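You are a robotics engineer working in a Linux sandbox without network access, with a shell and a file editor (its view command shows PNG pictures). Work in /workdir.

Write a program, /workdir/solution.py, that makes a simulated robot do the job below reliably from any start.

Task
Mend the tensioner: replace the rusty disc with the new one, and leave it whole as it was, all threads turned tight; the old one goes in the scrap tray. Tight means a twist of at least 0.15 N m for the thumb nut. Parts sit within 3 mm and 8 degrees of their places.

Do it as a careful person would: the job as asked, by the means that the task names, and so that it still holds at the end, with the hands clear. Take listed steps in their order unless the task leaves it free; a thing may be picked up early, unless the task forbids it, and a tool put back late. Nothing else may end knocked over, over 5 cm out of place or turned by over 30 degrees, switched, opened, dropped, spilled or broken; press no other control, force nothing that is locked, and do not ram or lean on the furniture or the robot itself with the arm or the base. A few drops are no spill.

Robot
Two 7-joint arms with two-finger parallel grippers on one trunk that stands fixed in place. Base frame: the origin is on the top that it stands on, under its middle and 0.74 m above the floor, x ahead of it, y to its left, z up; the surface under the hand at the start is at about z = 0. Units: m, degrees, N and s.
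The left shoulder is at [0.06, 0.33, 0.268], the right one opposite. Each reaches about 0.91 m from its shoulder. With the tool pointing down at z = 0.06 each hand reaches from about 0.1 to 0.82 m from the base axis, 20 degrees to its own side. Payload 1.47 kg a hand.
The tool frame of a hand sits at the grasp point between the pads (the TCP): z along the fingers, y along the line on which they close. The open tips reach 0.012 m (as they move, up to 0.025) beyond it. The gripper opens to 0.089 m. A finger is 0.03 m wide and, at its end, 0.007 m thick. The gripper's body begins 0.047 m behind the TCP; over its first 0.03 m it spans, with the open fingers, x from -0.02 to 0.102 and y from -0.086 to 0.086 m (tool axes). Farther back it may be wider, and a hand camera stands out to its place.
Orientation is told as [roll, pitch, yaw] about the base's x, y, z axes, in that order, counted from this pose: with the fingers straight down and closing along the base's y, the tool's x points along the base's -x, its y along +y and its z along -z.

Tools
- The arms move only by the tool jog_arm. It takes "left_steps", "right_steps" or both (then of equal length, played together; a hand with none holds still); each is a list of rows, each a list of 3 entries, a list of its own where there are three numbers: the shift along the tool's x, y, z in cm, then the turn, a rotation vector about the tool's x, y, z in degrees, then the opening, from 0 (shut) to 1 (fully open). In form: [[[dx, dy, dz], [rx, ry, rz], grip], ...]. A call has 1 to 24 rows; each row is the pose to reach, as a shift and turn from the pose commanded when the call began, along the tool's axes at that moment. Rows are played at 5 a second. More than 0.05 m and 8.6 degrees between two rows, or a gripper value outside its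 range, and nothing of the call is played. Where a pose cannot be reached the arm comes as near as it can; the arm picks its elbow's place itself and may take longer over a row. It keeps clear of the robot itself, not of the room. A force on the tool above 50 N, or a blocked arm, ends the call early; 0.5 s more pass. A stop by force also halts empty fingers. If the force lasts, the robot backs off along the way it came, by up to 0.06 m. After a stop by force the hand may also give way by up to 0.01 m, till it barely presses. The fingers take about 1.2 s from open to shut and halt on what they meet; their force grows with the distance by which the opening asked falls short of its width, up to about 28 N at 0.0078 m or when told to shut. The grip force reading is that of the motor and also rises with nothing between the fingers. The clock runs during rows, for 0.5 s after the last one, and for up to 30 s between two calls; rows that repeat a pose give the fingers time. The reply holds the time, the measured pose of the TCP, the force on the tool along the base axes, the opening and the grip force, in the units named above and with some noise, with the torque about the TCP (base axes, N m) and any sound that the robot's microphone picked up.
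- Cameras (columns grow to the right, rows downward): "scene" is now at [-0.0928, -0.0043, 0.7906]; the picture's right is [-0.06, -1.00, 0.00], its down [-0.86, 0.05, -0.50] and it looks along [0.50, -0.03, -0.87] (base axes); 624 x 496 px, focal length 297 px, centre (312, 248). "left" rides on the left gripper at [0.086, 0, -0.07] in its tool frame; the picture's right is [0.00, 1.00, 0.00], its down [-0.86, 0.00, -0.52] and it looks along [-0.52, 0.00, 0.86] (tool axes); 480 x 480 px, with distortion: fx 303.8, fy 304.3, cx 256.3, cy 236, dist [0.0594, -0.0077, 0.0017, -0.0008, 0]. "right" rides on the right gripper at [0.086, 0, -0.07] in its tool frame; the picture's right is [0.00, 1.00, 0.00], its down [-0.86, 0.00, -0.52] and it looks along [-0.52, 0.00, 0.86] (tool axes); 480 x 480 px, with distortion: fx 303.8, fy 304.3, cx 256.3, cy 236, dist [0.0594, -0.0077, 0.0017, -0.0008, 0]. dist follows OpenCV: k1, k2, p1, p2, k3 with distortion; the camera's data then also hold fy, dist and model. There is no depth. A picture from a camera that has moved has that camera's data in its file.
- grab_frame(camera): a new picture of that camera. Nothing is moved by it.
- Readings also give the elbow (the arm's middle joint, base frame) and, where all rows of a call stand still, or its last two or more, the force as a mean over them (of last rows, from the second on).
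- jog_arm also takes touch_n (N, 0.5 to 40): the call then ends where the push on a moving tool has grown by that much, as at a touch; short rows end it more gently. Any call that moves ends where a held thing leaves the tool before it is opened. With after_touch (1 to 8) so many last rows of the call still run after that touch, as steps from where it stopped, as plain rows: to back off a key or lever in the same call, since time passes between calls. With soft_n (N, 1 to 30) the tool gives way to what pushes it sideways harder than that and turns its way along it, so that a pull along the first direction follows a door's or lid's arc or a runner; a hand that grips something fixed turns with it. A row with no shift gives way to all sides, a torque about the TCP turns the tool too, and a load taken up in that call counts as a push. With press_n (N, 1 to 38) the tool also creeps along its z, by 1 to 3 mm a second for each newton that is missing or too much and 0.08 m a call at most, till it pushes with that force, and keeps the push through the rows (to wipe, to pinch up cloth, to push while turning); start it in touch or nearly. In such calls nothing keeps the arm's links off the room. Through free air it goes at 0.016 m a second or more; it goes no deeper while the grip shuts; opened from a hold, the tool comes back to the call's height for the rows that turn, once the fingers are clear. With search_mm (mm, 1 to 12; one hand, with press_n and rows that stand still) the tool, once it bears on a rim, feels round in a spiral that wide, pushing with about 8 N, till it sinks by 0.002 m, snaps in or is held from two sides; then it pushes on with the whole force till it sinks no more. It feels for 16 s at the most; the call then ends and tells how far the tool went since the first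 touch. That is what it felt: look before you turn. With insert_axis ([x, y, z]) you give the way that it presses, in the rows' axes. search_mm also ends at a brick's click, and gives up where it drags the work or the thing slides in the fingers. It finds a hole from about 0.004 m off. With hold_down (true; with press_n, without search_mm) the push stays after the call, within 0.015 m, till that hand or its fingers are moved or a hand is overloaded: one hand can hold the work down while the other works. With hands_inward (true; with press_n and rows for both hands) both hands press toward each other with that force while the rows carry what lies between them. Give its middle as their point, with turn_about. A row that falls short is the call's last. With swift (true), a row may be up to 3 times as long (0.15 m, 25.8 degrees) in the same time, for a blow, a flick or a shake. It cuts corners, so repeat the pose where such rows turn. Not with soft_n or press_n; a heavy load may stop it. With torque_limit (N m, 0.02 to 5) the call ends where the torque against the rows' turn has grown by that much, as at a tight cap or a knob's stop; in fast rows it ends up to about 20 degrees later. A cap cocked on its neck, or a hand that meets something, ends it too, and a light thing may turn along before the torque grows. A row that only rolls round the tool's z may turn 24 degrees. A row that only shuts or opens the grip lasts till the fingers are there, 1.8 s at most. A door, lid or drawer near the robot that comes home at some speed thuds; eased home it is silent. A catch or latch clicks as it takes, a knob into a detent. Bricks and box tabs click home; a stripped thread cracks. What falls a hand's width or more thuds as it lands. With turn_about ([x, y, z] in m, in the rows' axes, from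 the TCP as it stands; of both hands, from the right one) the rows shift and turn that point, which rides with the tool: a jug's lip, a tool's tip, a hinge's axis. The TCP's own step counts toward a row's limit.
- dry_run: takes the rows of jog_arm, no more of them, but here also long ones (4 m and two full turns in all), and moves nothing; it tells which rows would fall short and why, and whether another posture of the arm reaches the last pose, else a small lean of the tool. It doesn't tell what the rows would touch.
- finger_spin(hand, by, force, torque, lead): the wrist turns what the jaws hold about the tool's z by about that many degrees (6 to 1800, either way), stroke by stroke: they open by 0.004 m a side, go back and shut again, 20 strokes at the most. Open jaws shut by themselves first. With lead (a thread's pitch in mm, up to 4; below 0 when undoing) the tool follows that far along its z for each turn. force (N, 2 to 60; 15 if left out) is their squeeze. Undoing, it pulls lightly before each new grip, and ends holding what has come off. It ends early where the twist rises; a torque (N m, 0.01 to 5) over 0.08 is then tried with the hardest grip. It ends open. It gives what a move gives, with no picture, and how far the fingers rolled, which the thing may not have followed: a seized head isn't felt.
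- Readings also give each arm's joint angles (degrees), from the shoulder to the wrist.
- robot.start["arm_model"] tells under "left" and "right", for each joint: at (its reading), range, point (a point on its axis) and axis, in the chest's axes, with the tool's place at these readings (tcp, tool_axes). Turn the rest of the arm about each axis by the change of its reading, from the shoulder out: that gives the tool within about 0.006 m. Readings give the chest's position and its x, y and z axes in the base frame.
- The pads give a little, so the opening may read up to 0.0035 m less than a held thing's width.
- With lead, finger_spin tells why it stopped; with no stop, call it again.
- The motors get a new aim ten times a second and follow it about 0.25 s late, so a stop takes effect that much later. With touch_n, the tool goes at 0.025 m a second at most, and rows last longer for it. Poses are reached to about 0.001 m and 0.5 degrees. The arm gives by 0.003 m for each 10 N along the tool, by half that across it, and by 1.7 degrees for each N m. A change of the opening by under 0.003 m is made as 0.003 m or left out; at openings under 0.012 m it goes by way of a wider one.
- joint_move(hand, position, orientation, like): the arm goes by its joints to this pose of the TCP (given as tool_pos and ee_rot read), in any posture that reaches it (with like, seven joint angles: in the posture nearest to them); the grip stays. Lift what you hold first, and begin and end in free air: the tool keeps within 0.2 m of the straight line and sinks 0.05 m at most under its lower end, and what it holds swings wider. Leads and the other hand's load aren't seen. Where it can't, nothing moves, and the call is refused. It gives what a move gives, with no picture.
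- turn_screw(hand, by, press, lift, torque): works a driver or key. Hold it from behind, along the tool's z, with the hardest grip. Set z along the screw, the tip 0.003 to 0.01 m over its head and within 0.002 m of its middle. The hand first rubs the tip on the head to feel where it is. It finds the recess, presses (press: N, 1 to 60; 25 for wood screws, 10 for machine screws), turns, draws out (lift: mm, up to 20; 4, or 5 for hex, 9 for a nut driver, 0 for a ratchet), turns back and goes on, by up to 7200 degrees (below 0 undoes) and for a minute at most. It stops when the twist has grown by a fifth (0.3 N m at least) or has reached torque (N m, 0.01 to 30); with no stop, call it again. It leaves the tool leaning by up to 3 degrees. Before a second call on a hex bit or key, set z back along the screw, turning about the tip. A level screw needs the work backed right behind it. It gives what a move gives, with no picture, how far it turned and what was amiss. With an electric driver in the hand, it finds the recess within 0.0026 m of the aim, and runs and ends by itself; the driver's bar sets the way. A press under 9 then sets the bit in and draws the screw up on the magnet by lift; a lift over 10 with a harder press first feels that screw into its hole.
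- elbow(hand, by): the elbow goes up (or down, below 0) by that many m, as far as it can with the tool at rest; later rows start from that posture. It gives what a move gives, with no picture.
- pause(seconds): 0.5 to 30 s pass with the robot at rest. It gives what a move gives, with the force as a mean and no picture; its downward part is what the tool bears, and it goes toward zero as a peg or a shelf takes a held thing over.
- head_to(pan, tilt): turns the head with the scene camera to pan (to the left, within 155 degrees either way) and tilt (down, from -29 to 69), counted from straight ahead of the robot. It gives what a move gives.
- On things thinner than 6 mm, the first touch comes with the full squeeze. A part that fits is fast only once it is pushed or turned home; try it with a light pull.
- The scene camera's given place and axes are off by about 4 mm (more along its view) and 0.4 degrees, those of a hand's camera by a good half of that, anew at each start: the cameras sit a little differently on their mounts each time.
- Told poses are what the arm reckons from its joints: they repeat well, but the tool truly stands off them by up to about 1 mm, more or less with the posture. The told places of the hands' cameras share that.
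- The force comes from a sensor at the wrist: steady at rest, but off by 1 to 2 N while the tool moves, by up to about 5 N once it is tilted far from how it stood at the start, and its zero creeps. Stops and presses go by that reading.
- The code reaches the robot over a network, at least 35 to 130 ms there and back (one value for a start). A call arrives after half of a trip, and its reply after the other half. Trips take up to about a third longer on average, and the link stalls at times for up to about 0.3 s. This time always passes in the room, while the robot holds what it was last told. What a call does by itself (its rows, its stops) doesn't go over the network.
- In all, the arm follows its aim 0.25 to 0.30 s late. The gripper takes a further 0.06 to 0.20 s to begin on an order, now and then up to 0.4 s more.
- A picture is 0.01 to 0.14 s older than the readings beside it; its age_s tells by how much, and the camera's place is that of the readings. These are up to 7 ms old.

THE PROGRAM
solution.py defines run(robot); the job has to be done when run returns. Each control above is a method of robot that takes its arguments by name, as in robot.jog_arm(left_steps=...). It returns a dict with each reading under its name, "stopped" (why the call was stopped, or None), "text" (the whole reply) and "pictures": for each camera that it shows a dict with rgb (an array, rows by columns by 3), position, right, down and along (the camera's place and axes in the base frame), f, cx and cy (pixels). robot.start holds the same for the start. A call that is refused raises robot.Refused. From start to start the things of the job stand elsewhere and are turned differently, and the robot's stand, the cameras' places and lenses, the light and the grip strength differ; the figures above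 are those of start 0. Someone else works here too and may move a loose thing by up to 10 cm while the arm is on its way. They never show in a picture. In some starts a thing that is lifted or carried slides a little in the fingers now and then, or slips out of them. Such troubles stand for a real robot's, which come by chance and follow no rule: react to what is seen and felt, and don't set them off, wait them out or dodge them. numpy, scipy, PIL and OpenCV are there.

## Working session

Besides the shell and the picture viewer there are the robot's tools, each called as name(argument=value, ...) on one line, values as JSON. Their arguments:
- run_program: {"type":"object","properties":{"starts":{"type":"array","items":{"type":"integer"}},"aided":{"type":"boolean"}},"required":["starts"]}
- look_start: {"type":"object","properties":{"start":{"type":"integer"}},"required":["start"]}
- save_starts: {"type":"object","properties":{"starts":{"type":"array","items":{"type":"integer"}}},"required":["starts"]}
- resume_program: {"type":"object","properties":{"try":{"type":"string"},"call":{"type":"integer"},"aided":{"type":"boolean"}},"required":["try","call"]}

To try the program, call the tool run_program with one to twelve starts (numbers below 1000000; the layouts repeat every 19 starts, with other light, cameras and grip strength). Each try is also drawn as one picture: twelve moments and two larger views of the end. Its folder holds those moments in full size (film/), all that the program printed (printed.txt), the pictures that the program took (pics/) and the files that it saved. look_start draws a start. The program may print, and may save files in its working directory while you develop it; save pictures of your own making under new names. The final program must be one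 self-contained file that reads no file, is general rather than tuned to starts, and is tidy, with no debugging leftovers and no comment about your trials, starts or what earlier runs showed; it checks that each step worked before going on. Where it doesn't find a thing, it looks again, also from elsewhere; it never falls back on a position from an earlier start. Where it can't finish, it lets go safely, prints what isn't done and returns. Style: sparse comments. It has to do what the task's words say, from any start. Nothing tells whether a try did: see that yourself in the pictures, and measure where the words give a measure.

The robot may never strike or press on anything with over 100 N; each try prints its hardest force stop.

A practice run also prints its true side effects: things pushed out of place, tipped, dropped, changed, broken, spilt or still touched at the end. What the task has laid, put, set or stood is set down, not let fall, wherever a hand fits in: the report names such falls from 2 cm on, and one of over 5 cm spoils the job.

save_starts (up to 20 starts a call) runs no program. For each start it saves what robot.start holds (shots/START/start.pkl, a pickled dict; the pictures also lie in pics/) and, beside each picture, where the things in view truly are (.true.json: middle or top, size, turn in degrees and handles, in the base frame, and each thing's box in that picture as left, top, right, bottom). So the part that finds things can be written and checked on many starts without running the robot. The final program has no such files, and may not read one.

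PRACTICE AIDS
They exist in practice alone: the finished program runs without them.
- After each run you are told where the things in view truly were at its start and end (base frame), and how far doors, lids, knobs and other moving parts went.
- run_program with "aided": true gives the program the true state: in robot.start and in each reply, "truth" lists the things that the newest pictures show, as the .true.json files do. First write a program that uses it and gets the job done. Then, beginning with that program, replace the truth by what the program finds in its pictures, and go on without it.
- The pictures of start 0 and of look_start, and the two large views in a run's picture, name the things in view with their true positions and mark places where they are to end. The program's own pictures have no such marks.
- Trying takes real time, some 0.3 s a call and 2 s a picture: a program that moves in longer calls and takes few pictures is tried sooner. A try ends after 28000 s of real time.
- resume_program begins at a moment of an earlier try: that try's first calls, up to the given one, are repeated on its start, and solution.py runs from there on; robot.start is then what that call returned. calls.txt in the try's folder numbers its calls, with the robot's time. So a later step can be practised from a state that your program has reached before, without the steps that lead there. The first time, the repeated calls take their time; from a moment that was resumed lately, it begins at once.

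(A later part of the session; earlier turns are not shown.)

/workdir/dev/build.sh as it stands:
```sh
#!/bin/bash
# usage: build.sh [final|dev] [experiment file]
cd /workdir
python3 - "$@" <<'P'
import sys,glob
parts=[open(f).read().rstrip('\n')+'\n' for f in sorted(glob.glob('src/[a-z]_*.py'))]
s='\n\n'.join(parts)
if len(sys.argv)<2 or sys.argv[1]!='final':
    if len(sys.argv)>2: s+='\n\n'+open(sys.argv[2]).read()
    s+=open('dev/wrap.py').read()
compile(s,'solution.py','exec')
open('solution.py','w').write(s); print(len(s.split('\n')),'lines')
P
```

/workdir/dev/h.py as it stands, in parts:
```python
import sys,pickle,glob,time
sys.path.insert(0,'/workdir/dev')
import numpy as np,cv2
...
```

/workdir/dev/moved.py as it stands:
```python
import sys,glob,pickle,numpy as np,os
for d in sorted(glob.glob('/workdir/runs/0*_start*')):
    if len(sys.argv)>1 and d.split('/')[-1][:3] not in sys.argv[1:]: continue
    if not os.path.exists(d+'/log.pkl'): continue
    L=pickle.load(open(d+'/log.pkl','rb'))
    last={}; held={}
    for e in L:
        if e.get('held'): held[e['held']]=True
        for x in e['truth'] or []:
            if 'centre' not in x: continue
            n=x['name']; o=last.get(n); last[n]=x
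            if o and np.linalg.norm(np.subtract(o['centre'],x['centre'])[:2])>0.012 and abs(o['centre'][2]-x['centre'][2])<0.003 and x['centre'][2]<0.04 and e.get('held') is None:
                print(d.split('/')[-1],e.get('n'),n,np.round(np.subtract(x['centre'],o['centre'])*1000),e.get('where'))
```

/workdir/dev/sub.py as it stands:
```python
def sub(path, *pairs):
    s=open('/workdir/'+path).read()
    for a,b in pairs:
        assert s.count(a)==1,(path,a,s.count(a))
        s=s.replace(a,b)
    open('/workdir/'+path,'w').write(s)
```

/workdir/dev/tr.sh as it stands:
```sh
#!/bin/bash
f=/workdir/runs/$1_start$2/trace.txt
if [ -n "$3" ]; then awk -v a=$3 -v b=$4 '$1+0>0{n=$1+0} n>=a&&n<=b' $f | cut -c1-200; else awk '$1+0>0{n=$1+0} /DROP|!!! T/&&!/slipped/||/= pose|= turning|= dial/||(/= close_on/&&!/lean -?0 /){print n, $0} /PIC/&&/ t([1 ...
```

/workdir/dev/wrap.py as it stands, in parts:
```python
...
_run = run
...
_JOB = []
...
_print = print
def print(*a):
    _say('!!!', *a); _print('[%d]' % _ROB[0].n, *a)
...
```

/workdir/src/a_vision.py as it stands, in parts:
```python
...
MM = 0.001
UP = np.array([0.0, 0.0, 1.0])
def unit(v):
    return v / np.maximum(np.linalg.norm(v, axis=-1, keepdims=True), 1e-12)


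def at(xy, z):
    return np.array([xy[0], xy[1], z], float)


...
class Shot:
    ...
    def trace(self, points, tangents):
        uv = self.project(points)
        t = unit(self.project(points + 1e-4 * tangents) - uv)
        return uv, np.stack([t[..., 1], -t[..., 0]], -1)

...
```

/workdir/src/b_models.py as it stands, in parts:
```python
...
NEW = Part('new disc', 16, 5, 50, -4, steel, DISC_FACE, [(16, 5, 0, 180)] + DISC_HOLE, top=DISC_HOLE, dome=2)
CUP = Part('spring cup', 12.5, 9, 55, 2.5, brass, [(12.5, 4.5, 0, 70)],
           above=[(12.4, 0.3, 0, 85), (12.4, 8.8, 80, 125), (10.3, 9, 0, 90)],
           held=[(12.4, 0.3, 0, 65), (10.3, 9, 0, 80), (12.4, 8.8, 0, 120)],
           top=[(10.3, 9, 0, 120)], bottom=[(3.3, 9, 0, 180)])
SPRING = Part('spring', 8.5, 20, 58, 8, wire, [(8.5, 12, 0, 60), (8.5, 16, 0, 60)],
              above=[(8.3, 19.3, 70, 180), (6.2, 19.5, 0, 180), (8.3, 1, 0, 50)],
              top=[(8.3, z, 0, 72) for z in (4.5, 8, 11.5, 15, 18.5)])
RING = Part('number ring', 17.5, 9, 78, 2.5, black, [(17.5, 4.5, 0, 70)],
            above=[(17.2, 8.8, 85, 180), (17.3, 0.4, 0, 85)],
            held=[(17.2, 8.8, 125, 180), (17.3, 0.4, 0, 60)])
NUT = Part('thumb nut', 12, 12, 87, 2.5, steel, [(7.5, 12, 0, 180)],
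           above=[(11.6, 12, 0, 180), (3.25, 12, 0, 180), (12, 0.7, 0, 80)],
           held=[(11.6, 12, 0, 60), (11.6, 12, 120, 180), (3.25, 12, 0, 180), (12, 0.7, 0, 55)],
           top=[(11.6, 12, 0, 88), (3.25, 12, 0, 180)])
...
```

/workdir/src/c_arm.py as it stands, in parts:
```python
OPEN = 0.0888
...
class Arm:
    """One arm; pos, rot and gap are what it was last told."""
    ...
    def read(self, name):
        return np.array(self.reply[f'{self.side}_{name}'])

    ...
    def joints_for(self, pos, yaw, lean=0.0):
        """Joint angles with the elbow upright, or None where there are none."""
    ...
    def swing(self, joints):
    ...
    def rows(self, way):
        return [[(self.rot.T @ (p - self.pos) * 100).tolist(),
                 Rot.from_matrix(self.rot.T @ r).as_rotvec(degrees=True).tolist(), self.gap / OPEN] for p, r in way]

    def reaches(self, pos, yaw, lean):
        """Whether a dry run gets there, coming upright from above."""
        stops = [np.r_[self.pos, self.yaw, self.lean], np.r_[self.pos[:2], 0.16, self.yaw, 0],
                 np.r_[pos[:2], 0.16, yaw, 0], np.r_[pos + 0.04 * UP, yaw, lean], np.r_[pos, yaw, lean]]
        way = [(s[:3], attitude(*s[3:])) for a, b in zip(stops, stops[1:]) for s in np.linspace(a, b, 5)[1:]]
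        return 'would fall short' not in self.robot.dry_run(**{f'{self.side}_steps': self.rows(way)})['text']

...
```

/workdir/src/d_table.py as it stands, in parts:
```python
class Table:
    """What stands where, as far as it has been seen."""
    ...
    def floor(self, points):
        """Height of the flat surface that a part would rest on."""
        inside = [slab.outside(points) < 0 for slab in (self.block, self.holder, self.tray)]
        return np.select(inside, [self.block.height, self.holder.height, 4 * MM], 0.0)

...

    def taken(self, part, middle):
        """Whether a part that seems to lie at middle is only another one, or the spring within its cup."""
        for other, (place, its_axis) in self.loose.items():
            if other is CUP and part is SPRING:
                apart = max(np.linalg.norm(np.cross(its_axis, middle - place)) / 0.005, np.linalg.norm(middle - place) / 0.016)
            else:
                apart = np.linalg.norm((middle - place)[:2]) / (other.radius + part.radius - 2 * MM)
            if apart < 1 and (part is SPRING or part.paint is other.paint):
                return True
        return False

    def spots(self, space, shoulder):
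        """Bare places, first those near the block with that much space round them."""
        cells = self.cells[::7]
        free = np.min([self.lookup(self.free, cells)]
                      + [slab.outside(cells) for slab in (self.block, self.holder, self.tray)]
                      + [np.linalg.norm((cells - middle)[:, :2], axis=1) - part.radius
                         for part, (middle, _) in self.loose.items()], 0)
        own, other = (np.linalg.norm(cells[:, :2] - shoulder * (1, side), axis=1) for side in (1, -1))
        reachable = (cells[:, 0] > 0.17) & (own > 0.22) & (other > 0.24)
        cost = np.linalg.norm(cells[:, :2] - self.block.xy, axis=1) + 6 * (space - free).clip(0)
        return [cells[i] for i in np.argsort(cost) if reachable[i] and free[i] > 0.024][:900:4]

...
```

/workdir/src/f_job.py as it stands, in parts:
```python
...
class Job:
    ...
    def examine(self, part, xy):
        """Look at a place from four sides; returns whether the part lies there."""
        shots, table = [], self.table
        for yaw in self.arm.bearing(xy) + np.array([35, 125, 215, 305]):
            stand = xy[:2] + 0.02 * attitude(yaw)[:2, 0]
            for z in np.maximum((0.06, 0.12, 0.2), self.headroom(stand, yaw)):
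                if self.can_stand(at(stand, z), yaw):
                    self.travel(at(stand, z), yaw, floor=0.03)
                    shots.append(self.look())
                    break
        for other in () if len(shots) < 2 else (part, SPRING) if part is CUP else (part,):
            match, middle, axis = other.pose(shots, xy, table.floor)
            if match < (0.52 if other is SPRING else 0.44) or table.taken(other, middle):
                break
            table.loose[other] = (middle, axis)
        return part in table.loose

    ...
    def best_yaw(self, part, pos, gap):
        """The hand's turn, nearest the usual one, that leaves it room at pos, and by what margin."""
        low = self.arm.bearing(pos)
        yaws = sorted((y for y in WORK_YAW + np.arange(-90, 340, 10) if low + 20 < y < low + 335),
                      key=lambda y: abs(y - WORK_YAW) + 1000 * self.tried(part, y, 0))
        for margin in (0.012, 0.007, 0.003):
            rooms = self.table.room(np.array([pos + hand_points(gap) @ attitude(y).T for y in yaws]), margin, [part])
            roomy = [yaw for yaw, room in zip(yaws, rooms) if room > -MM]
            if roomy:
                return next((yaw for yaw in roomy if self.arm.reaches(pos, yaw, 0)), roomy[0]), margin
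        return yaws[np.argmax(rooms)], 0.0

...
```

run_program(starts=[5,6,7,8,10,11], aided=true)

```text
start 5: the program ran to its end; ended at 1390 s after 751 calls; force stops 0; side effects: none; picture: runs/028_start5/film.png
truly, at the start (base frame, m): tensioner block middle [0.313, 0.057, 0.048], turned -93.0 degrees; new disc middle [0.358, -0.127, 0.019], turned -84.0 degrees; spring cup middle [0.313, 0.057, 0.059], turned -93.0 degrees; number ring middle [0.313, 0.057, 0.082], turned -93.0 degrees; thumb nut middle [0.313, 0.057, 0.093], turned -93.0 degrees; rusty disc middle [0.313, 0.057, 0.053], turned -93.0 degrees; scrap tray top [0.248, -0.083, 0.004], turned -90.0 degrees; tensioner leaflet middle [0.55, 0.059, 0.133], turned -91.0 degrees; spare disc holder middle [0.358, -0.127, 0.013], turned -84.0 degrees; parts board middle [0.308, 0.207, 0.013], turned 0.0 degrees; scrap tray middle [0.248, -0.083, 0.009], turned -90.0 degrees; short frame clamp middle [0.388, 0.362, 0.007], turned -102.0 degrees; long frame clamp middle [0.248, 0.362, 0.007], turned -2.0 degrees; patchwork strip middle [0.403, 0.537, 0.027], turned -90.0 degrees
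truly, at the end (base frame, m): tensioner block middle [0.313, 0.057, 0.048], turned -94.0 degrees; new disc middle [0.313, 0.057, 0.053], turned -85.0 degrees; spring cup middle [0.313, 0.057, 0.06], turned -5.0 degrees; tension spring middle [0.442, -0.251, 0.01], turned 72.0 degrees; number ring middle [0.398, -0.024, 0.005], turned -92.0 degrees; thumb nut middle [0.226, 0.068, 0.006], turned -63.0 degrees; rusty disc middle [0.248, -0.084, 0.007], turned -102.0 degrees; scrap tray top [0.248, -0.083, 0.004], turned -90.0 degrees; tensioner leaflet middle [0.55, 0.059, 0.133], turned -91.0 degrees; parts board middle [0.308, 0.207, 0.013], turned 0.0 degrees; spare disc holder middle [0.358, -0.127, 0.013], turned -84.0 degrees; scrap tray middle [0.248, -0.083, 0.009], turned -90.0 degrees; short frame clamp middle [0.388, 0.362, 0.007], turned -102.0 degrees; long frame clamp middle [0.248, 0.362, 0.007], turned -2.0 degrees
[185] FLIP spring cup [ 0.9 -0.5 -0. ] [0. 0. 1.]
[221] FLIP spring cup [ 0.9  0.4 -0. ] [-0.9 -0.4  0. ]
[253] FLIP spring cup [0.  0.6 0.8] [-0. -0. -1.]
[253] FLIPPED
[414] T: Trouble the fingers met something beside the spring
[480] T: Trouble the fingers did not close on the part
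[545] T: Trouble the fingers did not close on the part
[611] T: Trouble the fingers met something beside the spring
[680] T: Trouble the fingers met something beside the spring

    ~~~~~~~~~~~~~^^^^^^
  File "solution.py", line 1178, in rehandle
    hold = next((h for h in options[:150] if self.can_stand(h.pos, h.yaw, h.lean)), None)
  File "solution.py", line 1178, in <genexpr>
    hold = next((h for h in options[:150] if self.can_stand(h.pos, h.yaw, h.lean)), None)
                                             ~~~~~~~~~~~~~~^^^^^^^^^^^^^^^^^^^^^^
  File "solution.py", line 1035, in can_stand
    and arm.reaches(pos, yaw, lean))
        ~~~~~~~~~~~^^^^^^^^^^^^^^^^
  File "solution.py", line 554, in reaches
    return 'would fall short' not in self.robot.dry_run(**{f'{self.side}_steps': self.rows(way)})['text']
                                     ~~~~~~~~~~~~~~~~~~^^^^^^^^^^^^^^^^^^^^^^^^^^^^^^^^^^^^^^^^^^
  File "solution.py", line 1524, in call
    if s.n > 750: raise SystemExit('too long')
                  ^^^^^^^^^^^^^^^^^^^^^^^^^^^^
SystemExit: too long

END 1381.1 False tight False scrapped True

start 6: the program ran to its end; ended at 796 s after 453 calls; force stops 0; side effects: none; picture: runs/028_start6/film.png
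truly, at the start (base frame, m): tensioner block middle [0.303, 0.065, 0.048], turned -112.0 degrees; new disc middle [0.365, -0.103, 0.019], turned -127.0 degrees; spring cup middle [0.303, 0.065, 0.059], turned -112.0 degrees; number ring middle [0.303, 0.065, 0.082], turned -112.0 degrees; thumb nut middle [0.303, 0.065, 0.093], turned -112.0 degrees; rusty disc middle [0.303, 0.065, 0.053], turned -112.0 degrees; scrap tray top [0.248, -0.083, 0.004], turned -90.0 degrees; tensioner leaflet middle [0.569, -0.027, 0.133], turned -92.0 degrees; spare disc holder middle [0.365, -0.103, 0.013], turned -127.0 degrees; scrap tray middle [0.248, -0.083, 0.009], turned -90.0 degrees; parts board middle [0.308, 0.207, 0.013], turned 0.0 degrees; short frame clamp middle [0.388, 0.362, 0.007], turned -102.0 degrees; long frame clamp middle [0.248, 0.362, 0.007], turned -2.0 degrees; patchwork strip middle [0.403, 0.537, 0.027], turned -90.0 degrees
truly, at the end (base frame, m): tensioner block middle [0.302, 0.067, 0.048], turned -109.0 degrees; new disc middle [0.302, 0.067, 0.052], turned -123.0 degrees; spring cup middle [0.303, 0.067, 0.059], turned -156.0 degrees; tension spring middle [0.303, 0.067, 0.068], turned -36.0 degrees; number ring middle [0.302, 0.067, 0.082], turned -109.0 degrees; thumb nut middle [0.302, 0.067, 0.093], turned 144.0 degrees; rusty disc middle [0.25, -0.082, 0.007], turned -123.0 degrees; scrap tray top [0.248, -0.083, 0.004], turned -90.0 degrees; tensioner leaflet middle [0.569, -0.027, 0.133], turned -92.0 degrees; spare disc holder middle [0.365, -0.103, 0.013], turned -127.0 degrees; scrap tray middle [0.248, -0.083, 0.009], turned -90.0 degrees; parts board middle [0.308, 0.207, 0.013], turned 0.0 degrees
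[194] FLIP spring cup [ 0.8 -0.5 -0. ] [-0.9  0.5  0. ]
[225] FLIP spring cup [0.1 0.4 0.9] [-0.  0. -1.]
[225] FLIPPED
END 795.9 True tight True scrapped True

start 7: the program ran to its end; ended at 706 s after 751 calls; force stops 0; side effects: none; picture: runs/028_start7/film.png
truly, at the start (base frame, m): tensioner block middle [0.313, 0.128, 0.048], turned -56.0 degrees; new disc middle [0.387, -0.003, 0.019], turned -112.0 degrees; spring cup middle [0.313, 0.128, 0.059], turned -56.0 degrees; number ring middle [0.313, 0.128, 0.082], turned -56.0 degrees; thumb nut middle [0.313, 0.128, 0.093], turned -56.0 degrees; rusty disc middle [0.313, 0.128, 0.053], turned -56.0 degrees; scrap tray top [0.248, -0.033, 0.004], turned -90.0 degrees; short frame clamp middle [0.388, 0.412, 0.007], turned -102.0 degrees; tensioner leaflet middle [0.569, 0.118, 0.133], turned -90.0 degrees; parts board middle [0.308, 0.257, 0.013], turned 0.0 degrees; spare disc holder middle [0.387, -0.003, 0.013], turned -112.0 degrees; long frame clamp middle [0.248, 0.412, 0.007], turned -2.0 degrees; patchwork strip middle [0.403, 0.587, 0.027], turned -90.0 degrees; scrap tray middle [0.248, -0.033, 0.009], turned -90.0 degrees; border frame middle [0.263, 0.587, 0.018], turned -90.0 degrees
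truly, at the end (base frame, m): tensioner block middle [0.313, 0.128, 0.048], turned -56.0 degrees; spring cup middle [0.312, 0.128, 0.06], turned -55.0 degrees; tension spring middle [0.314, 0.129, 0.068], turned -55.0 degrees; number ring middle [0.127, 0.169, 0.005], turned -58.0 degrees; thumb nut middle [0.232, 0.084, 0.006], turned -47.0 degrees; rusty disc middle [0.248, -0.032, 0.007], turned -66.0 degrees; scrap tray top [0.248, -0.033, 0.004], turned -90.0 degrees; parts board middle [0.308, 0.257, 0.013], turned 0.0 degrees; scrap tray middle [0.248, -0.033, 0.009], turned -90.0 degrees; long frame clamp middle [0.248, 0.412, 0.007], turned -2.0 degrees; spare disc holder middle [0.387, -0.003, 0.013], turned -112.0 degrees; tensioner leaflet middle [0.569, 0.118, 0.133], turned -90.0 degrees
[173] FLIP new disc [0.9 0.1 0.3] [-0. -0. -1.]
[173] FLIPPED
[349] T: Trouble the arm cannot reach there
[389] T: Trouble the arm cannot reach there
[429] T: Trouble the arm cannot reach there
[469] T: Trouble the arm cannot reach there
[510] T: Trouble the arm cannot reach there
[552] T: Trouble the arm cannot reach there
[594] T: Trouble the arm cannot reach there
[634] T: Trouble the arm cannot reach there
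[669] T: Trouble the arm cannot reach there
[704] T: Trouble the arm cannot reach there
[739] T: Trouble the arm cannot reach there
                ~~~~~~~~~~~~~^^^^^^^^^^^^^^^^^^^^^^^^^^^^^^^^^^^^^^^^
  File "solution.py", line 1024, in best_yaw
    return next((yaw for yaw in roomy if self.arm.reaches(pos, yaw, 0)), roomy[0]), margin
           ~~~~^^^^^^^^^^^^^^^^^^^^^^^^^^^^^^^^^^^^^^^^^^^^^^^^^^^^^^^^^^^^^^^^^^^
  File "solution.py", line 1024, in <genexpr>
    return next((yaw for yaw in roomy if self.arm.reaches(pos, yaw, 0)), roomy[0]), margin
                                         ~~~~~~~~~~~~~~~~^^^^^^^^^^^^^
  File "solution.py", line 554, in reaches
    return 'would fall short' not in self.robot.dry_run(**{f'{self.side}_steps': self.rows(way)})['text']
                                     ~~~~~~~~~~~~~~~~~~^^^^^^^^^^^^^^^^^^^^^^^^^^^^^^^^^^^^^^^^^^
  File "solution.py", line 1524, in call
    if s.n > 750: raise SystemExit('too long')
                  ^^^^^^^^^^^^^^^^^^^^^^^^^^^^
SystemExit: too long

END 705.6 False tight False scrapped True

start 8: the program ran to its end; ended at 739 s after 439 calls; force stops 0; side effects: none; picture: runs/028_start8/film.png
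truly, at the start (base frame, m): tensioner block middle [0.315, 0.077, 0.048], turned -125.0 degrees; new disc middle [0.332, -0.051, 0.019], turned -74.0 degrees; spring cup middle [0.315, 0.077, 0.059], turned -125.0 degrees; number ring middle [0.315, 0.077, 0.082], turned -125.0 degrees; thumb nut middle [0.315, 0.077, 0.093], turned -125.0 degrees; rusty disc middle [0.315, 0.077, 0.053], turned -125.0 degrees; scrap tray top [0.198, -0.083, 0.004], turned -90.0 degrees; tensioner leaflet middle [0.519, 0.043, 0.133], turned -88.0 degrees; spare disc holder middle [0.332, -0.051, 0.013], turned -74.0 degrees; short frame clamp middle [0.338, 0.362, 0.007], turned -102.0 degrees; parts board middle [0.258, 0.207, 0.013], turned 0.0 degrees; scrap tray middle [0.198, -0.083, 0.009], turned -90.0 degrees; long frame clamp middle [0.198, 0.362, 0.007], turned -2.0 degrees; patchwork strip middle [0.353, 0.537, 0.027], turned -90.0 degrees; border frame middle [0.213, 0.537, 0.018], turned -90.0 degrees
truly, at the end (base frame, m): tensioner block middle [0.315, 0.077, 0.048], turned -125.0 degrees; number ring middle [0.315, 0.077, 0.082], turned -127.0 degrees; thumb nut middle [0.315, 0.077, 0.093], turned -120.0 degrees; rusty disc middle [0.198, -0.084, 0.007], turned -135.0 degrees; scrap tray top [0.198, -0.083, 0.004], turned -90.0 degrees; tensioner leaflet middle [0.519, 0.043, 0.133], turned -88.0 degrees; spare disc holder middle [0.332, -0.051, 0.013], turned -74.0 degrees; scrap tray middle [0.198, -0.083, 0.009], turned -90.0 degrees; parts board middle [0.258, 0.207, 0.013], turned 0.0 degrees
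[187] FLIP new disc [0.9 0.  0.3] [-0. -0. -1.]
[187] FLIPPED
[212] T: Trouble the part slipped from the fingers
[253] T: Trouble the fingers did not close on the part
END 739.0 True tight True scrapped True

start 10: the program ran to its end; ended at 813 s after 466 calls; force stops 0; side effects: none; picture: runs/028_start10/film.png
truly, at the start (base frame, m): tensioner block middle [0.298, 0.053, 0.048], turned -64.0 degrees; new disc middle [0.369, -0.137, 0.019], turned -61.0 degrees; spring cup middle [0.298, 0.053, 0.059], turned -64.0 degrees; tension spring middle [0.298, 0.053, 0.068], turned -64.0 degrees; number ring middle [0.298, 0.053, 0.082], turned -64.0 degrees; thumb nut middle [0.298, 0.053, 0.093], turned -64.0 degrees; rusty disc middle [0.298, 0.053, 0.053], turned -64.0 degrees; scrap tray top [0.248, -0.083, 0.004], turned -90.0 degrees; spare disc holder middle [0.369, -0.137, 0.013], turned -61.0 degrees; tensioner leaflet middle [0.532, 0.076, 0.133], turned -90.0 degrees; parts board middle [0.308, 0.207, 0.013], turned 0.0 degrees; short frame clamp middle [0.388, 0.362, 0.007], turned -102.0 degrees; scrap tray middle [0.248, -0.083, 0.009], turned -90.0 degrees; long frame clamp middle [0.248, 0.362, 0.007], turned -2.0 degrees; patchwork strip middle [0.403, 0.537, 0.027], turned -90.0 degrees; border frame middle [0.263, 0.537, 0.018], turned -90.0 degrees
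truly, at the end (base frame, m): tensioner block middle [0.298, 0.053, 0.048], turned -64.0 degrees; new disc middle [0.299, 0.053, 0.052], turned -89.0 degrees; spring cup middle [0.299, 0.053, 0.059], turned -145.0 degrees; tension spring middle [0.298, 0.053, 0.068], turned 177.0 degrees; number ring middle [0.298, 0.053, 0.082], turned -64.0 degrees; thumb nut middle [0.298, 0.053, 0.093], turned -171.0 degrees; rusty disc middle [0.248, -0.082, 0.007], turned -74.0 degrees; scrap tray top [0.248, -0.083, 0.004], turned -90.0 degrees; tensioner leaflet middle [0.532, 0.076, 0.133], turned -90.0 degrees; scrap tray middle [0.248, -0.083, 0.009], turned -90.0 degrees; spare disc holder middle [0.369, -0.137, 0.013], turned -61.0 degrees; parts board middle [0.308, 0.207, 0.013], turned 0.0 degrees
[189] FLIP spring cup [ 0.8 -0.6 -0. ] [-0.8  0.6  0. ]
[202] T: Trouble the arm cannot reach there
END 812.6 True tight True scrapped True

start 11: the program ran to its end; ended at 539 s after 326 calls; force stops 0; side effects: none; picture: runs/028_start11/film.png
truly, at the start (base frame, m): tensioner block middle [0.264, 0.07, 0.048], turned -59.0 degrees; new disc middle [0.325, -0.084, 0.019], turned -100.0 degrees; spring cup middle [0.264, 0.07, 0.059], turned -59.0 degrees; number ring middle [0.264, 0.07, 0.082], turned -59.0 degrees; thumb nut middle [0.264, 0.07, 0.093], turned -59.0 degrees; rusty disc middle [0.264, 0.07, 0.053], turned -59.0 degrees; scrap tray top [0.198, -0.083, 0.004], turned -90.0 degrees; tensioner leaflet middle [0.513, 0.095, 0.133], turned -88.0 degrees; spare disc holder middle [0.325, -0.084, 0.013], turned -100.0 degrees; parts board middle [0.258, 0.207, 0.013], turned 0.0 degrees; short frame clamp middle [0.338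, 0.362, 0.007], turned -102.0 degrees; scrap tray middle [0.198, -0.083, 0.009], turned -90.0 degrees; long frame clamp middle [0.198, 0.362, 0.007], turned -2.0 degrees; patchwork strip middle [0.353, 0.537, 0.027], turned -90.0 degrees
truly, at the end (base frame, m): tensioner block middle [0.264, 0.07, 0.048], turned -59.0 degrees; new disc middle [0.264, 0.069, 0.052], turned 39.0 degrees; spring cup middle [0.264, 0.07, 0.059], turned -58.0 degrees; tension spring middle [0.264, 0.07, 0.068], turned -58.0 degrees; number ring middle [0.264, 0.07, 0.082], turned -59.0 degrees; thumb nut middle [0.264, 0.07, 0.093], turned -175.0 degrees; rusty disc middle [0.198, -0.082, 0.007], turned -68.0 degrees; scrap tray top [0.198, -0.083, 0.004], turned -90.0 degrees; tensioner leaflet middle [0.513, 0.095, 0.133], turned -88.0 degrees; spare disc holder middle [0.325, -0.084, 0.013], turned -100.0 degrees; scrap tray middle [0.198, -0.083, 0.009], turned -90.0 degrees; parts board middle [0.258, 0.207, 0.013], turned 0.0 degrees
[198] FLIP new disc [ 0.8 -0.5  0.3] [0. 0. 1.]
[198] FLIPPED
[214] T: Trouble the part slipped from the fingers
END 539.3 True tight True scrapped True
```

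```bash
cd /workdir && grep -n "number ring \[" runs/028_start7/trace.txt | cut -c1-160 | head; bash dev/tr.sh 028 7 305 352 | sed 's/left hand would fall short//' | cut -c1-210 | awk '!/dry/ || c++<8'; python3 dev/moved.py 014 015 016 017 018 019 020 021 023 024 025 028 2>&1 | tail -30
```

```text
115:      = close_on number ring [312.7 127.8 104.8] yaw 20 lean 0 w 35
121: 90 PIC park<experiment number ring [198 139  54] y-56 t0
126: 95 PIC set_down<park number ring [198 139   5] y-56 t0
144:109 PIC set_down<park spring cup [172  78   5] y-56 t0; tension spring [172  78  13] y-56 t0; number ring [159 155   5] y-57 t0
148:112 PIC over_post<on_post number ring [127 169   5] y-58 t0
446:      = close_on number ring [128.7 168.3  25.1] yaw 20 lean 0 w 35
490:      = close_on number ring [128.4 169.1  25.1] yaw -20 lean 0 w 35
534:      = close_on number ring [127.2 169.6  25.1] yaw 59 lean 0 w 35
578:      = close_on number ring [128.4 169.4  25.1] yaw 99 lean 0 w 35
623:      = close_on number ring [127.2 170.1  25.1] yaw 140 lean 0 w 35
305 491.4 travel<examine<<genexpr> [114.8 153.2 199.8] [-0.1, -0.2, 57.6] F [0.0, -0.2, -0.3] T 0.0 g 0.0888 q3 17 q7 -67  e[-0.4  0.1 -0.2]
306 PIC examine<<genexpr> 
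307 dry ok every row is in reach
308 495.4 travel<examine<<genexpr> [142.7 159.1 200.4] [-0.1, 0.0, 147.4] F [-0.2, 0.0, -0.3] T 0.0 g 0.0888 q3 31 q7 -2  e[-0.2 -0.1  0.4]
309 PIC examine<<genexpr> 
310 dry ok every row is in reach
311 500.1 travel<examine<<genexpr> [136.4 186.6 200.4] [0.0, -0.2, -122.7] F [0.4, 0.0, 0.0] T 0.0 g 0.0888 q3 19 q7 97  e[-0.4 -0.3  0.4]
312 PIC examine<<genexpr> 
      = pose (number ring) (0.5512, [127.7 168.3   2.8], [0. 0. 1.])
313 dry SHORT : row 8, 9, 10, 11, 12, 13, 14, 15, 16 (row 8: the arm would meet the robot's body; short by 0.001 m and 81.0 degrees; anoth
314 dry SHORT : row 8, 9, 10, 11, 12, 13, 14, 15, 16 (row 8: the arm would meet the robot's body; short by 0.001 m and 72.0 degrees; anoth
315 dry SHORT : row 8, 9, 10, 11, 12, 13, 14, 15, 16 (row 8: the arm would meet the robot's body; short by 0.002 m and 91.0 degrees; anoth
316 dry SHORT : row 8, 9, 10, 11, 12, 13, 14, 15, 16 (row 8: the arm would meet the robot's body; short by 0.001 m and 61.0 degrees; anoth
317 dry SHORT : row 8, 9, 10, 11, 12, 13, 14, 15, 16 (row 8: the arm would meet the robot's body; short by 0.002 m and 100.0 degrees; anot
318 dry SHORT : row 7, 8, 9, 10, 11, 12, 13, 14, 15, 16 (row 7: the arm would meet the robot's body; short by 0.002 m and 119.0 degrees; a
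344 507.7 fingers<approach<pick_up [136.4 186.6 200.3] [0.0, -0.2, -122.7] F [0.4, 0.2, 0.0] T 0.0 g 0.0487 q3 19 q7 97  e[-0.4 -0.3  0.3]
345 512.3 travel<approach<pick_up [131.3 175.7 134.8] [-0.1, -0.1, 108.3] F [0.1, 0.0, -0.4] T 0.0 g 0.0487 q3 -5 q7 -1  e[-0.1 -0.1 -0.2]
346 516.2 travel<approach<pick_up [127.2 168.4  58.2] [0.1, 0.2, 19.9] F [0.2, 0.1, 0.2] T 0.0 g 0.0487 q3 -68 q7 -51  e[-0.5  0.1  0.2]
347 PIC approach<pick_up 
      = locate (number ring) ([128.7 168.3  -1.7], 0.8026)
      = dial_turn () 2
348 517.3 pick_up<npick<experiment [128.5 168.7  57.9] [0.1, 0.2, 20.0] F [0.1, 0.0, 0.2] T 0.0 g 0.0487 q3 -68 q7 -51  e[-0.2  0.4 -0.1]
      = close_on number ring [128.7 168.3  25.1] yaw 20 lean 0 w 35
349 519.9 feel<close_on<take [128.5 168.1  31.2] [0.0, 0.0, 20.0] F [0.5, 0.0, 0.0] T 0.0 g 0.0487 q3 -87 q7 -47 left hand out of reach, approached as far as the arm can: row 8 (row 8: the arm would m
!!! T: Trouble the arm cannot reach there
350 520.9 fingers<regroup<experiment [128.4 168.1  31.2] [-0.1, 0.0, 20.0] F [0.5, 0.0, 0.1] T 0.01 g 0.0609 q3 -87 q7 -47  e[-0.1  0.   0. ]
351 522.4 regroup<experiment [128.1 168.2 135.2] [-0.1, 0.0, 19.9] F [0.2, -0.1, -0.2] T 0.0 g 0.0609 q3 -51 q7 -42  e[-0.4  0.1  0.2]
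352 525.8 travel<stand_high<experiment [340.5  20.7 300.4] [0.2, -0.2, 0.0] F [0.0, 0.0, 0.0] T 0.0 g 0.0609 q3 -56 q7 -81  e[0.5 0.7 0.4]
016_start0 266 tension spring [-76.  -1.   1.] ['look', 'examine', 'seek']
016_start1 177 number ring [-78.  32.   0.] ['look', 'examine', '<genexpr>']
018_start4 190 spring cup [-22.   9.   0.] ['look', 'examine', 'seek']
018_start4 190 tension spring [ 53. -60.  -3.] ['look', 'examine', 'seek']
018_start4 300 tension spring [-42.  78.   0.] ['look', 'look_from', 'experiment']
019_start12 158 number ring [-48.  31.   0.] ['look', 'approach', 'pick_up']
020_start13 183 number ring [-21.  61.   0.] ['look', 'over_post', 'on_post']
020_start13 267 number ring [  38. -132.    0.] ['look', 'examine', 'seek']
021_start62 168 number ring [-62. -39.   0.] ['look', 'approach', 'pick_up']
021_start69 109 thumb nut [ 3. 73.  0.] ['look', 'over_post', 'on_post']
023_start1 304 thumb nut [ -8. -60.   0.] ['look', 'examine', 'seek']
025_start5 176 spring cup [  26. -253.    0.] ['look', 'examine', 'seek']
025_start5 176 tension spring [ -19. -214.   -3.] ['look', 'examine', 'seek']
025_start9 166 spring cup [   3. -212.    0.] ['look', 'examine', 'seek']
025_start9 199 spring cup [-232.  140.    0.] ['look', 'examine', 'seek']
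025_start9 208 number ring [-65.  47.   0.] ['look', 'examine', 'seek']
025_start9 245 spring cup [  41. -179.    0.] ['look', 'examine', 'seek']
025_start9 423 tension spring [ 66. 219.   1.] ['look', 'examine', 'seek']
028_start10 345 tension spring [-76. 353.   1.] ['look', 'examine', 'seek']
028_start11 189 new disc [ 221. -345.    0.] ['look', 'examine', 'seek']
028_start5 176 spring cup [ 216. -263.    0.] ['look', 'examine', 'seek']
028_start5 176 tension spring [ 238. -262.   -3.] ['look', 'examine', 'seek']
028_start5 302 spring cup [ 180. -240.    0.] ['look', 'examine', 'seek']
028_start6 327 tension spring [-8. 16.  1.] ['look', 'examine', 'seek']
028_start7 109 number ring [-39.  16.   0.] ['look', 'set_down', 'park']
028_start7 112 number ring [-32.  14.   0.] ['look', 'over_post', 'on_post']
028_start7 214 new disc [ -56. -216.    0.] ['look', 'examine', 'seek']
028_start8 181 new disc [-18. -77.   0.] ['look', 'examine', 'seek']
028_start8 225 new disc [-4. 38.  0.] ['look', 'examine', 'seek']
028_start8 297 new disc [-25.   0.   0.] ['look', 'examine', 'seek']
```

```bash
cd /workdir && bash dev/tr.sh 028 5 | sed -n '12,60p'; for s in 8 11; do echo; bash dev/tr.sh 028 $s | head -32; done; grep -c "dry SHORT" runs/028_start*/trace.txt
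```

```text
250 spring cup [210 12 5] y11 t180
253 pose (spring cup) (0.8816, [210.2 11.8 4.6], [-0. -0. -1.])
253 pose (spring) (0.3663, [218.4 25. 22. ], [0. 0. 1.])
266 pose (spring cup) (0.8765, [210. 11.8 5. ], [-0. -0. -1.])
266 pose (spring) (0.3648, [216.4 24.8 22. ], [0. 0. 1.])
274 close_on spring cup [210.9 6.4 29.1] yaw 100 lean -22 w 25
287 turning_place (spring cup) ([ 408. -240. 0.], [ 387. -228.6 23.8], 151.4)
311 pose (spring cup) (0.8595, [ 390.3 -228. 4.8], [0. 0. 1.])
311 pose (spring) (0.2614, [ 425. -245.6 22. ], [0. 0. 1.])
354 pose (spring) (0.3422, [323.2 64.2 38.1], [-655.6 -264.9 707.1])
384 pose (spring) (0.3943, [357.6 30.2 20.5], [-1. 0.2 0. ])
396 pose (spring) (0.7573, [226.4 66.8 10. ], [0. 0. 1.])
409 pose (spring) (0.7159, [356.4 45.8 20.5], [-1. 0.1 0. ])
413 close_on spring [370.2 44.4 34.1] yaw 174 lean -10 w 17
414 T: Trouble the fingers met something beside the spring
431 pose (spring) (0.4905, [355.4 25.6 14.5], [-1. 0.1 0. ])
461 pose (spring) (0.4024, [357. 29. 20.5], [-1. 0.1 0. ])
474 pose (spring) (0.7091, [355.6 26.8 8.5], [-1. 0. 0.])
480 T: Trouble the fingers did not close on the part
496 pose (spring) (0.466, [356. 28.6 14.5], [-1. 0.2 0. ])
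526 pose (spring) (0.4051, [358.2 53. 20.5], [-1. 0.2 0. ])
539 pose (spring) (0.7207, [356.2 29. 8.5], [-1. 0.1 0. ])
545 T: Trouble the fingers did not close on the part
561 pose (spring) (0.4777, [355.8 28.6 14.5], [-1. 0.2 0. ])
591 pose (spring) (0.414, [357.6 28.4 20.5], [-1. 0.1 0. ])
604 pose (spring) (0.7225, [355.6 31. 8.5], [-1. 0.1 0. ])
610 close_on spring [360.5 30.5 31. ] yaw 174 lean 22 w 17
611 T: Trouble the fingers met something beside the spring
628 pose (spring) (0.4702, [357.8 53.8 20.5], [-1. 0.1 0. ])
658 pose (spring) (0.4048, [358.2 53. 20.5], [-1. 0.2 0. ])
671 pose (spring) (0.6806, [356.4 55.8 20.5], [-1. 0.1 0. ])
679 close_on spring [350.2 56.5 45.7] yaw 174 lean 43 w 17
680 T: Trouble the fingers met something beside the spring
697 pose (spring) (0.4893, [356.6 41. 20.5], [-1. 0.1 0. ])
727 pose (spring) (0.4087, [357.6 53. 20.5], [-1. 0.1 0. ])
740 pose (spring) (0.6951, [355. 27.6 14.5], [-1. 0.1 0. ])

140 close_on new disc [ 368. -134.9 28.8] yaw 40 lean -43 w 32
166 turning_place (new disc) ([ 370. -206. 0.], [ 342.8 -206. 23.7], 180)
181 new disc [ 356 -207 3] y99 t180
187 pose (new disc) (0.9455, [ 356.1 -207.6 2.7], [-0. -0. -1.])
200 pose (new disc) (0.951, [ 355.9 -207.6 2.3], [-0. -0. -1.])
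207 close_on new disc [ 354.6 -200.4 28.7] yaw 280 lean -43 w 32
225 new disc [ 352 -169 3] y138 t180
228 pose (new disc) (0.9566, [ 352.1 -170. 2.7], [-0. -0. -1.])
242 pose (new disc) (0.9459, [ 351.8 -170. 2.4], [-0. -0. -1.])
249 close_on new disc [ 339.1 -159.3 24.1] yaw 140 lean 66 w 32
253 T: Trouble the fingers did not close on the part
263 new disc [ 351 -174 3] y138 t180
272 pose (new disc) (0.9477, [ 351.4 -174.6 2.6], [-0. -0. -1.])
279 close_on new disc [ 334.7 -174.6 24.2] yaw 180 lean 66 w 32
285 turning_place (new disc) ([ 336. -166. 0.], [ 313.2 -178.7 28.1], 29.09)
306 pose (new disc) (0.9337, [ 325.4 -174.1 3.4], [0. 0. 1.])
358 dial_turn () 0

146 close_on new disc [162.3 95.9 28.8] yaw 0 lean -43 w 32
176 turning_place (new disc) ([ 370. -234. 0.], [ 346.7 -219.9 23.7], 148.8)
198 pose (new disc) (0.9529, [ 391.5 -248.4 3.2], [0. 0. 1.])
242 dial_turn () 357
runs/028_start10/trace.txt:39
runs/028_start11/trace.txt:25
runs/028_start5/trace.txt:86
runs/028_start6/trace.txt:41
runs/028_start7/trace.txt:375
runs/028_start8/trace.txt:57
```

```bash
cd /workdir && for s in 5 6 8 10 11; do awk '/ dry /{n++; if($3=="SHORT")k++; next} n&&/(fingers<approach|travel<scrap)/{printf "%d/%d ", k, n} /^ *[0-9]/{n=0;k=0}' runs/028_start$s/trace.txt; echo; done; python3 - <<'E'
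import glob,re,numpy as np
for f in sorted(glob.glob('/workdir/runs/02[14]_start*/trace.txt')):
    t=open(f).read()
    P=[np.array(list(map(float,m.split()))) for m in re.findall(r'release<set_down \[([^\]]*)\]',t)][:3]
    print(f.split('/')[-2],[ '%d,%d (%d)'%(p[0],p[1],np.hypot(p[0]-60,p[1]-330)) for p in P])
E
```

```text
0/1 0/1 0/1 10/11 
0/1 0/1 0/1 5/6 10/11 0/1 0/1 
0/1 0/1 10/11 0/1 0/1 0/1 
0/1 0/1 0/1 0/1 10/11 8/9 0/1 0/1 
0/1 0/1 1/1 0/1 0/1 0/1 
021_start62 ['397,-24 (489)', '195,15 (342)', '248,-84 (454)']
021_start63 ['226,109 (275)', '204,55 (309)', '388,-3 (468)']
021_start64 ['231,84 (300)', '195,141 (232)', '416,80 (435)']
021_start65 ['221,103 (278)', '219,23 (345)', '172,63 (289)']
021_start66 ['231,41 (335)', '243,-24 (399)', '425,-24 (509)']
021_start67 ['216,17 (349)', '345,-46 (472)', '193,75 (287)']
021_start68 ['185,22 (332)', '351,-2 (442)', '371,97 (389)']
021_start69 ['216,115 (265)', '330,-14 (437)', '183,68 (289)']
021_start70 ['293,43 (369)', '331,149 (326)', '336,86 (368)']
021_start71 ['275,107 (309)', '281,25 (376)', '335,-12 (439)']
021_start72 ['228,162 (237)', '417,90 (430)', '210,99 (274)']
021_start73 ['269,22 (372)', '246,111 (287)', '219,51 (320)']
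024_start1 ['186,148 (221)', '205,-60 (416)', '246,140 (265)']
024_start2 ['314,17 (402)', '289,107 (319)', '262,52 (343)']
024_start3 ['248,94 (301)', '397,-24 (489)', '217,41 (328)']
```

```bash
cd /workdir && grep -h "dry SHORT" runs/028_start{6,8,10}/trace.txt | sed 's/.*(row [0-9]*: //; s/;.*//' | sort | uniq -c; grep -B12 "fingers<approach" runs/028_start8/trace.txt | grep -B1 -A3 "SHORT" | head -8 | cut -c1-200
cat > dev/x_tmp.py <<'E'
def experiment(robot):
    job = Job(robot); arm = job.arm
    Arm(robot, 'right').swing([0, -22, 0, 76, 0, 104, -140])
    arm.swing(arm.joints_for(at((0.34, 0.02), 0.30), 0))
    for name, angs in (('wrapped', [-60, -120, -170, 130, 100]), ('unwrapped', [-60, -120, -170, -230, -260]), ('fine wrapped', [-60, -120, -170, -179, 179, 130, 100]), ('170', [-60, -120, -170])):
        r = robot.dry_run(left_steps=[[[0, 0, 0], [0, 0, a], 1] for a in angs])
        _print(name, r['text'][:400])
E
bash dev/build.sh dev dev/x_tmp.py
```

```text
     10 joint 2, 7 at its end (1 is at the shoulder)
     23 joint 7 at its end (1 is at the shoulder)
      2 the arm is stretched
     26 the arm would meet the other arm
     76 the arm would meet the robot's body
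      = pose (new disc) (0.9337, [ 325.4 -174.1    3.4], [0. 0. 1.])
307 dry SHORT left hand would fall short: row 8, 9, 10, 11, 12, 13, 14, 15, 16 (row 8: the arm would meet the robot's body; short by 0.001 m and 51.0 degrees; anoth
308 dry SHORT left hand would fall short: row 8, 9, 10, 11, 12, 13, 14, 15, 16 (row 8: the arm would meet the robot's body; short by 0.001 m and 41.0 degrees; anoth
309 dry SHORT left hand would fall short: row 8, 9, 10, 11, 12, 13, 14, 15, 16 (row 8: the arm would meet the robot's body; short by 0.002 m and 61.0 degrees; anoth
310 dry SHORT left hand would fall short: row 7, 8, 9, 10, 11, 12, 13, 14, 15, 16 (row 7: the arm would meet the robot's body; short by 0.002 m and 90.0 degrees; an
311 dry SHORT left hand would fall short: row 8, 9, 10, 11, 12, 13, 14, 15, 16 (row 8: the arm would meet the robot's body; short by 0.002 m and 71.0 degrees; anoth
312 dry SHORT left hand would fall short: row 7, 8, 9, 10, 11, 12, 13, 14, 15, 16 (row 7: the arm would meet the robot's body; short by 0.002 m and 83.0 degrees; an
313 dry SHORT left hand would fall short: row 8, 9, 10, 11, 12, 13, 14, 15, 16 (row 8: the arm would meet the robot's body; short by 0.002 m and 81.0 degrees; anoth
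1551 lines
```

run_program(starts=[6], aided=true)

```text
start 6: the program ran to its end; ended at 4 s after 6 calls; force stops 0; side effects: none; picture: runs/029_start6/film.png
truly, at the start (base frame, m): tensioner block middle [0.303, 0.065, 0.048], turned -112.0 degrees; new disc middle [0.365, -0.103, 0.019], turned -127.0 degrees; spring cup middle [0.303, 0.065, 0.059], turned -112.0 degrees; number ring middle [0.303, 0.065, 0.082], turned -112.0 degrees; thumb nut middle [0.303, 0.065, 0.093], turned -112.0 degrees; rusty disc middle [0.303, 0.065, 0.053], turned -112.0 degrees; scrap tray top [0.248, -0.083, 0.004], turned -90.0 degrees; tensioner leaflet middle [0.569, -0.027, 0.133], turned -92.0 degrees; spare disc holder middle [0.365, -0.103, 0.013], turned -127.0 degrees; scrap tray middle [0.248, -0.083, 0.009], turned -90.0 degrees; parts board middle [0.308, 0.207, 0.013], turned 0.0 degrees; short frame clamp middle [0.388, 0.362, 0.007], turned -102.0 degrees; long frame clamp middle [0.248, 0.362, 0.007], turned -2.0 degrees; patchwork strip middle [0.403, 0.537, 0.027], turned -90.0 degrees
truly, at the end (base frame, m): tensioner block middle [0.303, 0.065, 0.048], turned -112.0 degrees; new disc middle [0.365, -0.103, 0.019], turned -127.0 degrees; spring cup middle [0.303, 0.065, 0.059], turned -112.0 degrees; number ring middle [0.303, 0.065, 0.082], turned -112.0 degrees; thumb nut middle [0.303, 0.065, 0.093], turned -112.0 degrees; rusty disc middle [0.303, 0.065, 0.053], turned -112.0 degrees; scrap tray top [0.248, -0.083, 0.004], turned -90.0 degrees; tensioner leaflet middle [0.569, -0.027, 0.133], turned -92.0 degrees; spare disc holder middle [0.365, -0.103, 0.013], turned -127.0 degrees; scrap tray middle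 [0.248, -0.083, 0.009], turned -90.0 degrees; parts board middle [0.308, 0.207, 0.013], turned 0.0 degrees
wrapped left hand would fall short: row 4, 5 (row 4: joint 1, 7 at its end (1 is at the shoulder); short by 0.002 m and 26.0 degrees; another posture of the arm reaches the last pose)
unwrapped every row is in reach
fine wrapped left hand would fall short: row 5, 6, 7 (row 5: joint 1, 7 at its end (1 is at the shoulder); short by 0.001 m and 75.0 degrees; another posture of the arm reaches the last pose)
170 every row is in reach
END 4.1 False tight False scrapped False
```

```bash
cd /workdir && cat > /tmp/ed.py <<'E'
import sys; sys.path.insert(0,'/workdir/dev')
from sub import sub
sub('src/c_arm.py',
 ("""        return [[(self.rot.T @ (p - self.pos) * 100).tolist(),
                 Rot.from_matrix(self.rot.T @ r).as_rotvec(degrees=True).tolist(), self.gap / OPEN] for p, r in way]
""","""        rows, last = [], np.zeros(3)
        for pos, rot in way:
            turn = Rot.from_matrix(self.rot.T @ rot).as_rotvec(degrees=True)
            last = min(turn, turn - 360 * unit(turn), key=lambda v: np.linalg.norm(v - last))
            rows.append([(self.rot.T @ (pos - self.pos) * 100).tolist(), last.tolist(), self.gap / OPEN])
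        return rows
"""),
 ("""        return 'would fall short' not in self.robot.dry_run(**{f'{self.side}_steps': self.rows(way)})['text']
""","""        try:
            return 'would fall short' not in self.robot.dry_run(**{f'{self.side}_steps': self.rows(way)})['text']
        except self.robot.Refused:
            return False
"""))
sub('src/d_table.py',
 ("""        cost = np.linalg.norm(cells[:, :2] - self.block.xy, axis=1) + 6 * (space - free).clip(0)
""","""        cost = (np.linalg.norm(cells[:, :2] - self.block.xy, axis=1) + 6 * (space - free).clip(0)
                + 3 * (0.29 - np.minimum(own, other)).clip(0))
"""),
 ('''        """Bare places, first those near the block with that much space round them."""''',
  '''        """Bare places, first those near the block, far from the arms' feet and with that much space round them."""'''),
 ('''    def taken(self, part, middle):
        """Whether a part that seems to lie at middle is only another one, or the spring within its cup."""
        for other, (place, its_axis) in self.loose.items():
            if other is CUP and part is SPRING:
                apart = max(np.linalg.norm(np.cross(its_axis, middle - place)) / 0.005, np.linalg.norm(middle - place) / 0.016)
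''','''    def taken(self, part, middle, axis):
        """Whether a part that seems to lie there is only the block's edge, another part, or the spring in its cup."""
        ends = middle + np.outer((-0.4, 0.4), axis) * part.height
        if part is SPRING and (self.floor(ends) > ends[:, 2] + 2 * MM).any():
            return True
        for other, (place, its_axis) in self.loose.items():
            if other is CUP and part is SPRING:
                apart = max(np.linalg.norm(np.cross(its_axis, middle - place)) / 0.005,
                            np.linalg.norm(middle - place) / 0.016)
'''))
sub('src/f_job.py',
 ("table.taken(other, middle)","table.taken(other, middle, axis)"),
 ("""            roomy = [yaw for yaw, room in zip(yaws, rooms) if room > -MM]
            if roomy:
                return next((yaw for yaw in roomy if self.arm.reaches(pos, yaw, 0)), roomy[0]), margin
""","""            for yaw in np.array(yaws)[rooms > -MM][:12]:
                if self.arm.reaches(pos, yaw, 0):
                    return yaw, margin
"""))
E
python3 /tmp/ed.py; sed -n '/def best_yaw/,/def tried/p' src/f_job.py
```

```text
    def best_yaw(self, part, pos, gap):
        """The hand's turn, nearest the usual one, that leaves it room at pos, and by what margin."""
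        low = self.arm.bearing(pos)
        yaws = sorted((y for y in WORK_YAW + np.arange(-90, 340, 10) if low + 20 < y < low + 335),
                      key=lambda y: abs(y - WORK_YAW) + 1000 * self.tried(part, y, 0))
        for margin in (0.012, 0.007, 0.003):
            rooms = self.table.room(np.array([pos + hand_points(gap) @ attitude(y).T for y in yaws]), margin, [part])
            for yaw in np.array(yaws)[rooms > -MM][:12]:
                if self.arm.reaches(pos, yaw, 0):
                    return yaw, margin
        return yaws[np.argmax(rooms)], 0.0

    def tried(self, part, yaw, lean):
```

```bash
cd /workdir && python3 - <<'E'
import pickle,glob
for s in (7,12,13,14,15,16):
    try:
        st=pickle.load(open(f'/workdir/shots/{s}/start.pkl','rb')); print(s, st['left_tool_pos'])
    except Exception as e: print(s,e)
E
cat > dev/x_fake.py <<'E'
def experiment(robot):
    mode = _MODES[min(_MODES, key=lambda k: abs(k - robot.start['left_tool_pos'][0]))]
    print('MODE', mode)
    prepare, pick, spots = Job.prepare, Job.pick_up, Table.spots
    def nprepare(job):
        prepare(job); t = job.table
        if mode == 'holder':
            t.holder.xy = t.holder.xy + (-0.03, -0.06); t.loose[NEW] = (at(t.holder.xy, 0.0185), UP)
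        if mode == 'tray': t.tray.xy = t.tray.xy + (0.03, -0.06)
    def npick(job, part):
        r = pick(job, part)
        if mode == 'block' and part is CUP and r is not None and not done:
            done.append(1); job.table.block.xy = job.table.block.xy + (0.02, -0.04)
        return r
    done = []
    def nspots(t, space, shoulder):
        r = spots(t, space, shoulder)
        if mode == 'near' and NUT in t.loose and CUP not in t.loose and CUP in t.stack + [_JOB[0].held]:
            return [np.array([0.172, 0.078, 0] if RING in t.loose else [0.198, 0.139, 0])] + r
        return r
    Job.prepare, Job.pick_up, Table.spots = nprepare, npick, nspots
    _run(robot)
E
```

```text
7 [0.3977, 0.3564, 0.3013]
12 [0.385, 0.3606, 0.2863]
13 [0.3815, 0.3588, 0.2909]
14 [0.3958, 0.2402, 0.3112]
15 [0.4484, 0.4466, 0.2579]
16 [0.4275, 0.1769, 0.3011]
```

```bash
cd /workdir && echo "_MODES = {0.3977: 'near', 0.385: 'holder', 0.4484: 'tray', 0.4275: 'block'}" >> dev/x_fake.py && bash dev/build.sh dev dev/x_fake.py
```

```text
1579 lines
```

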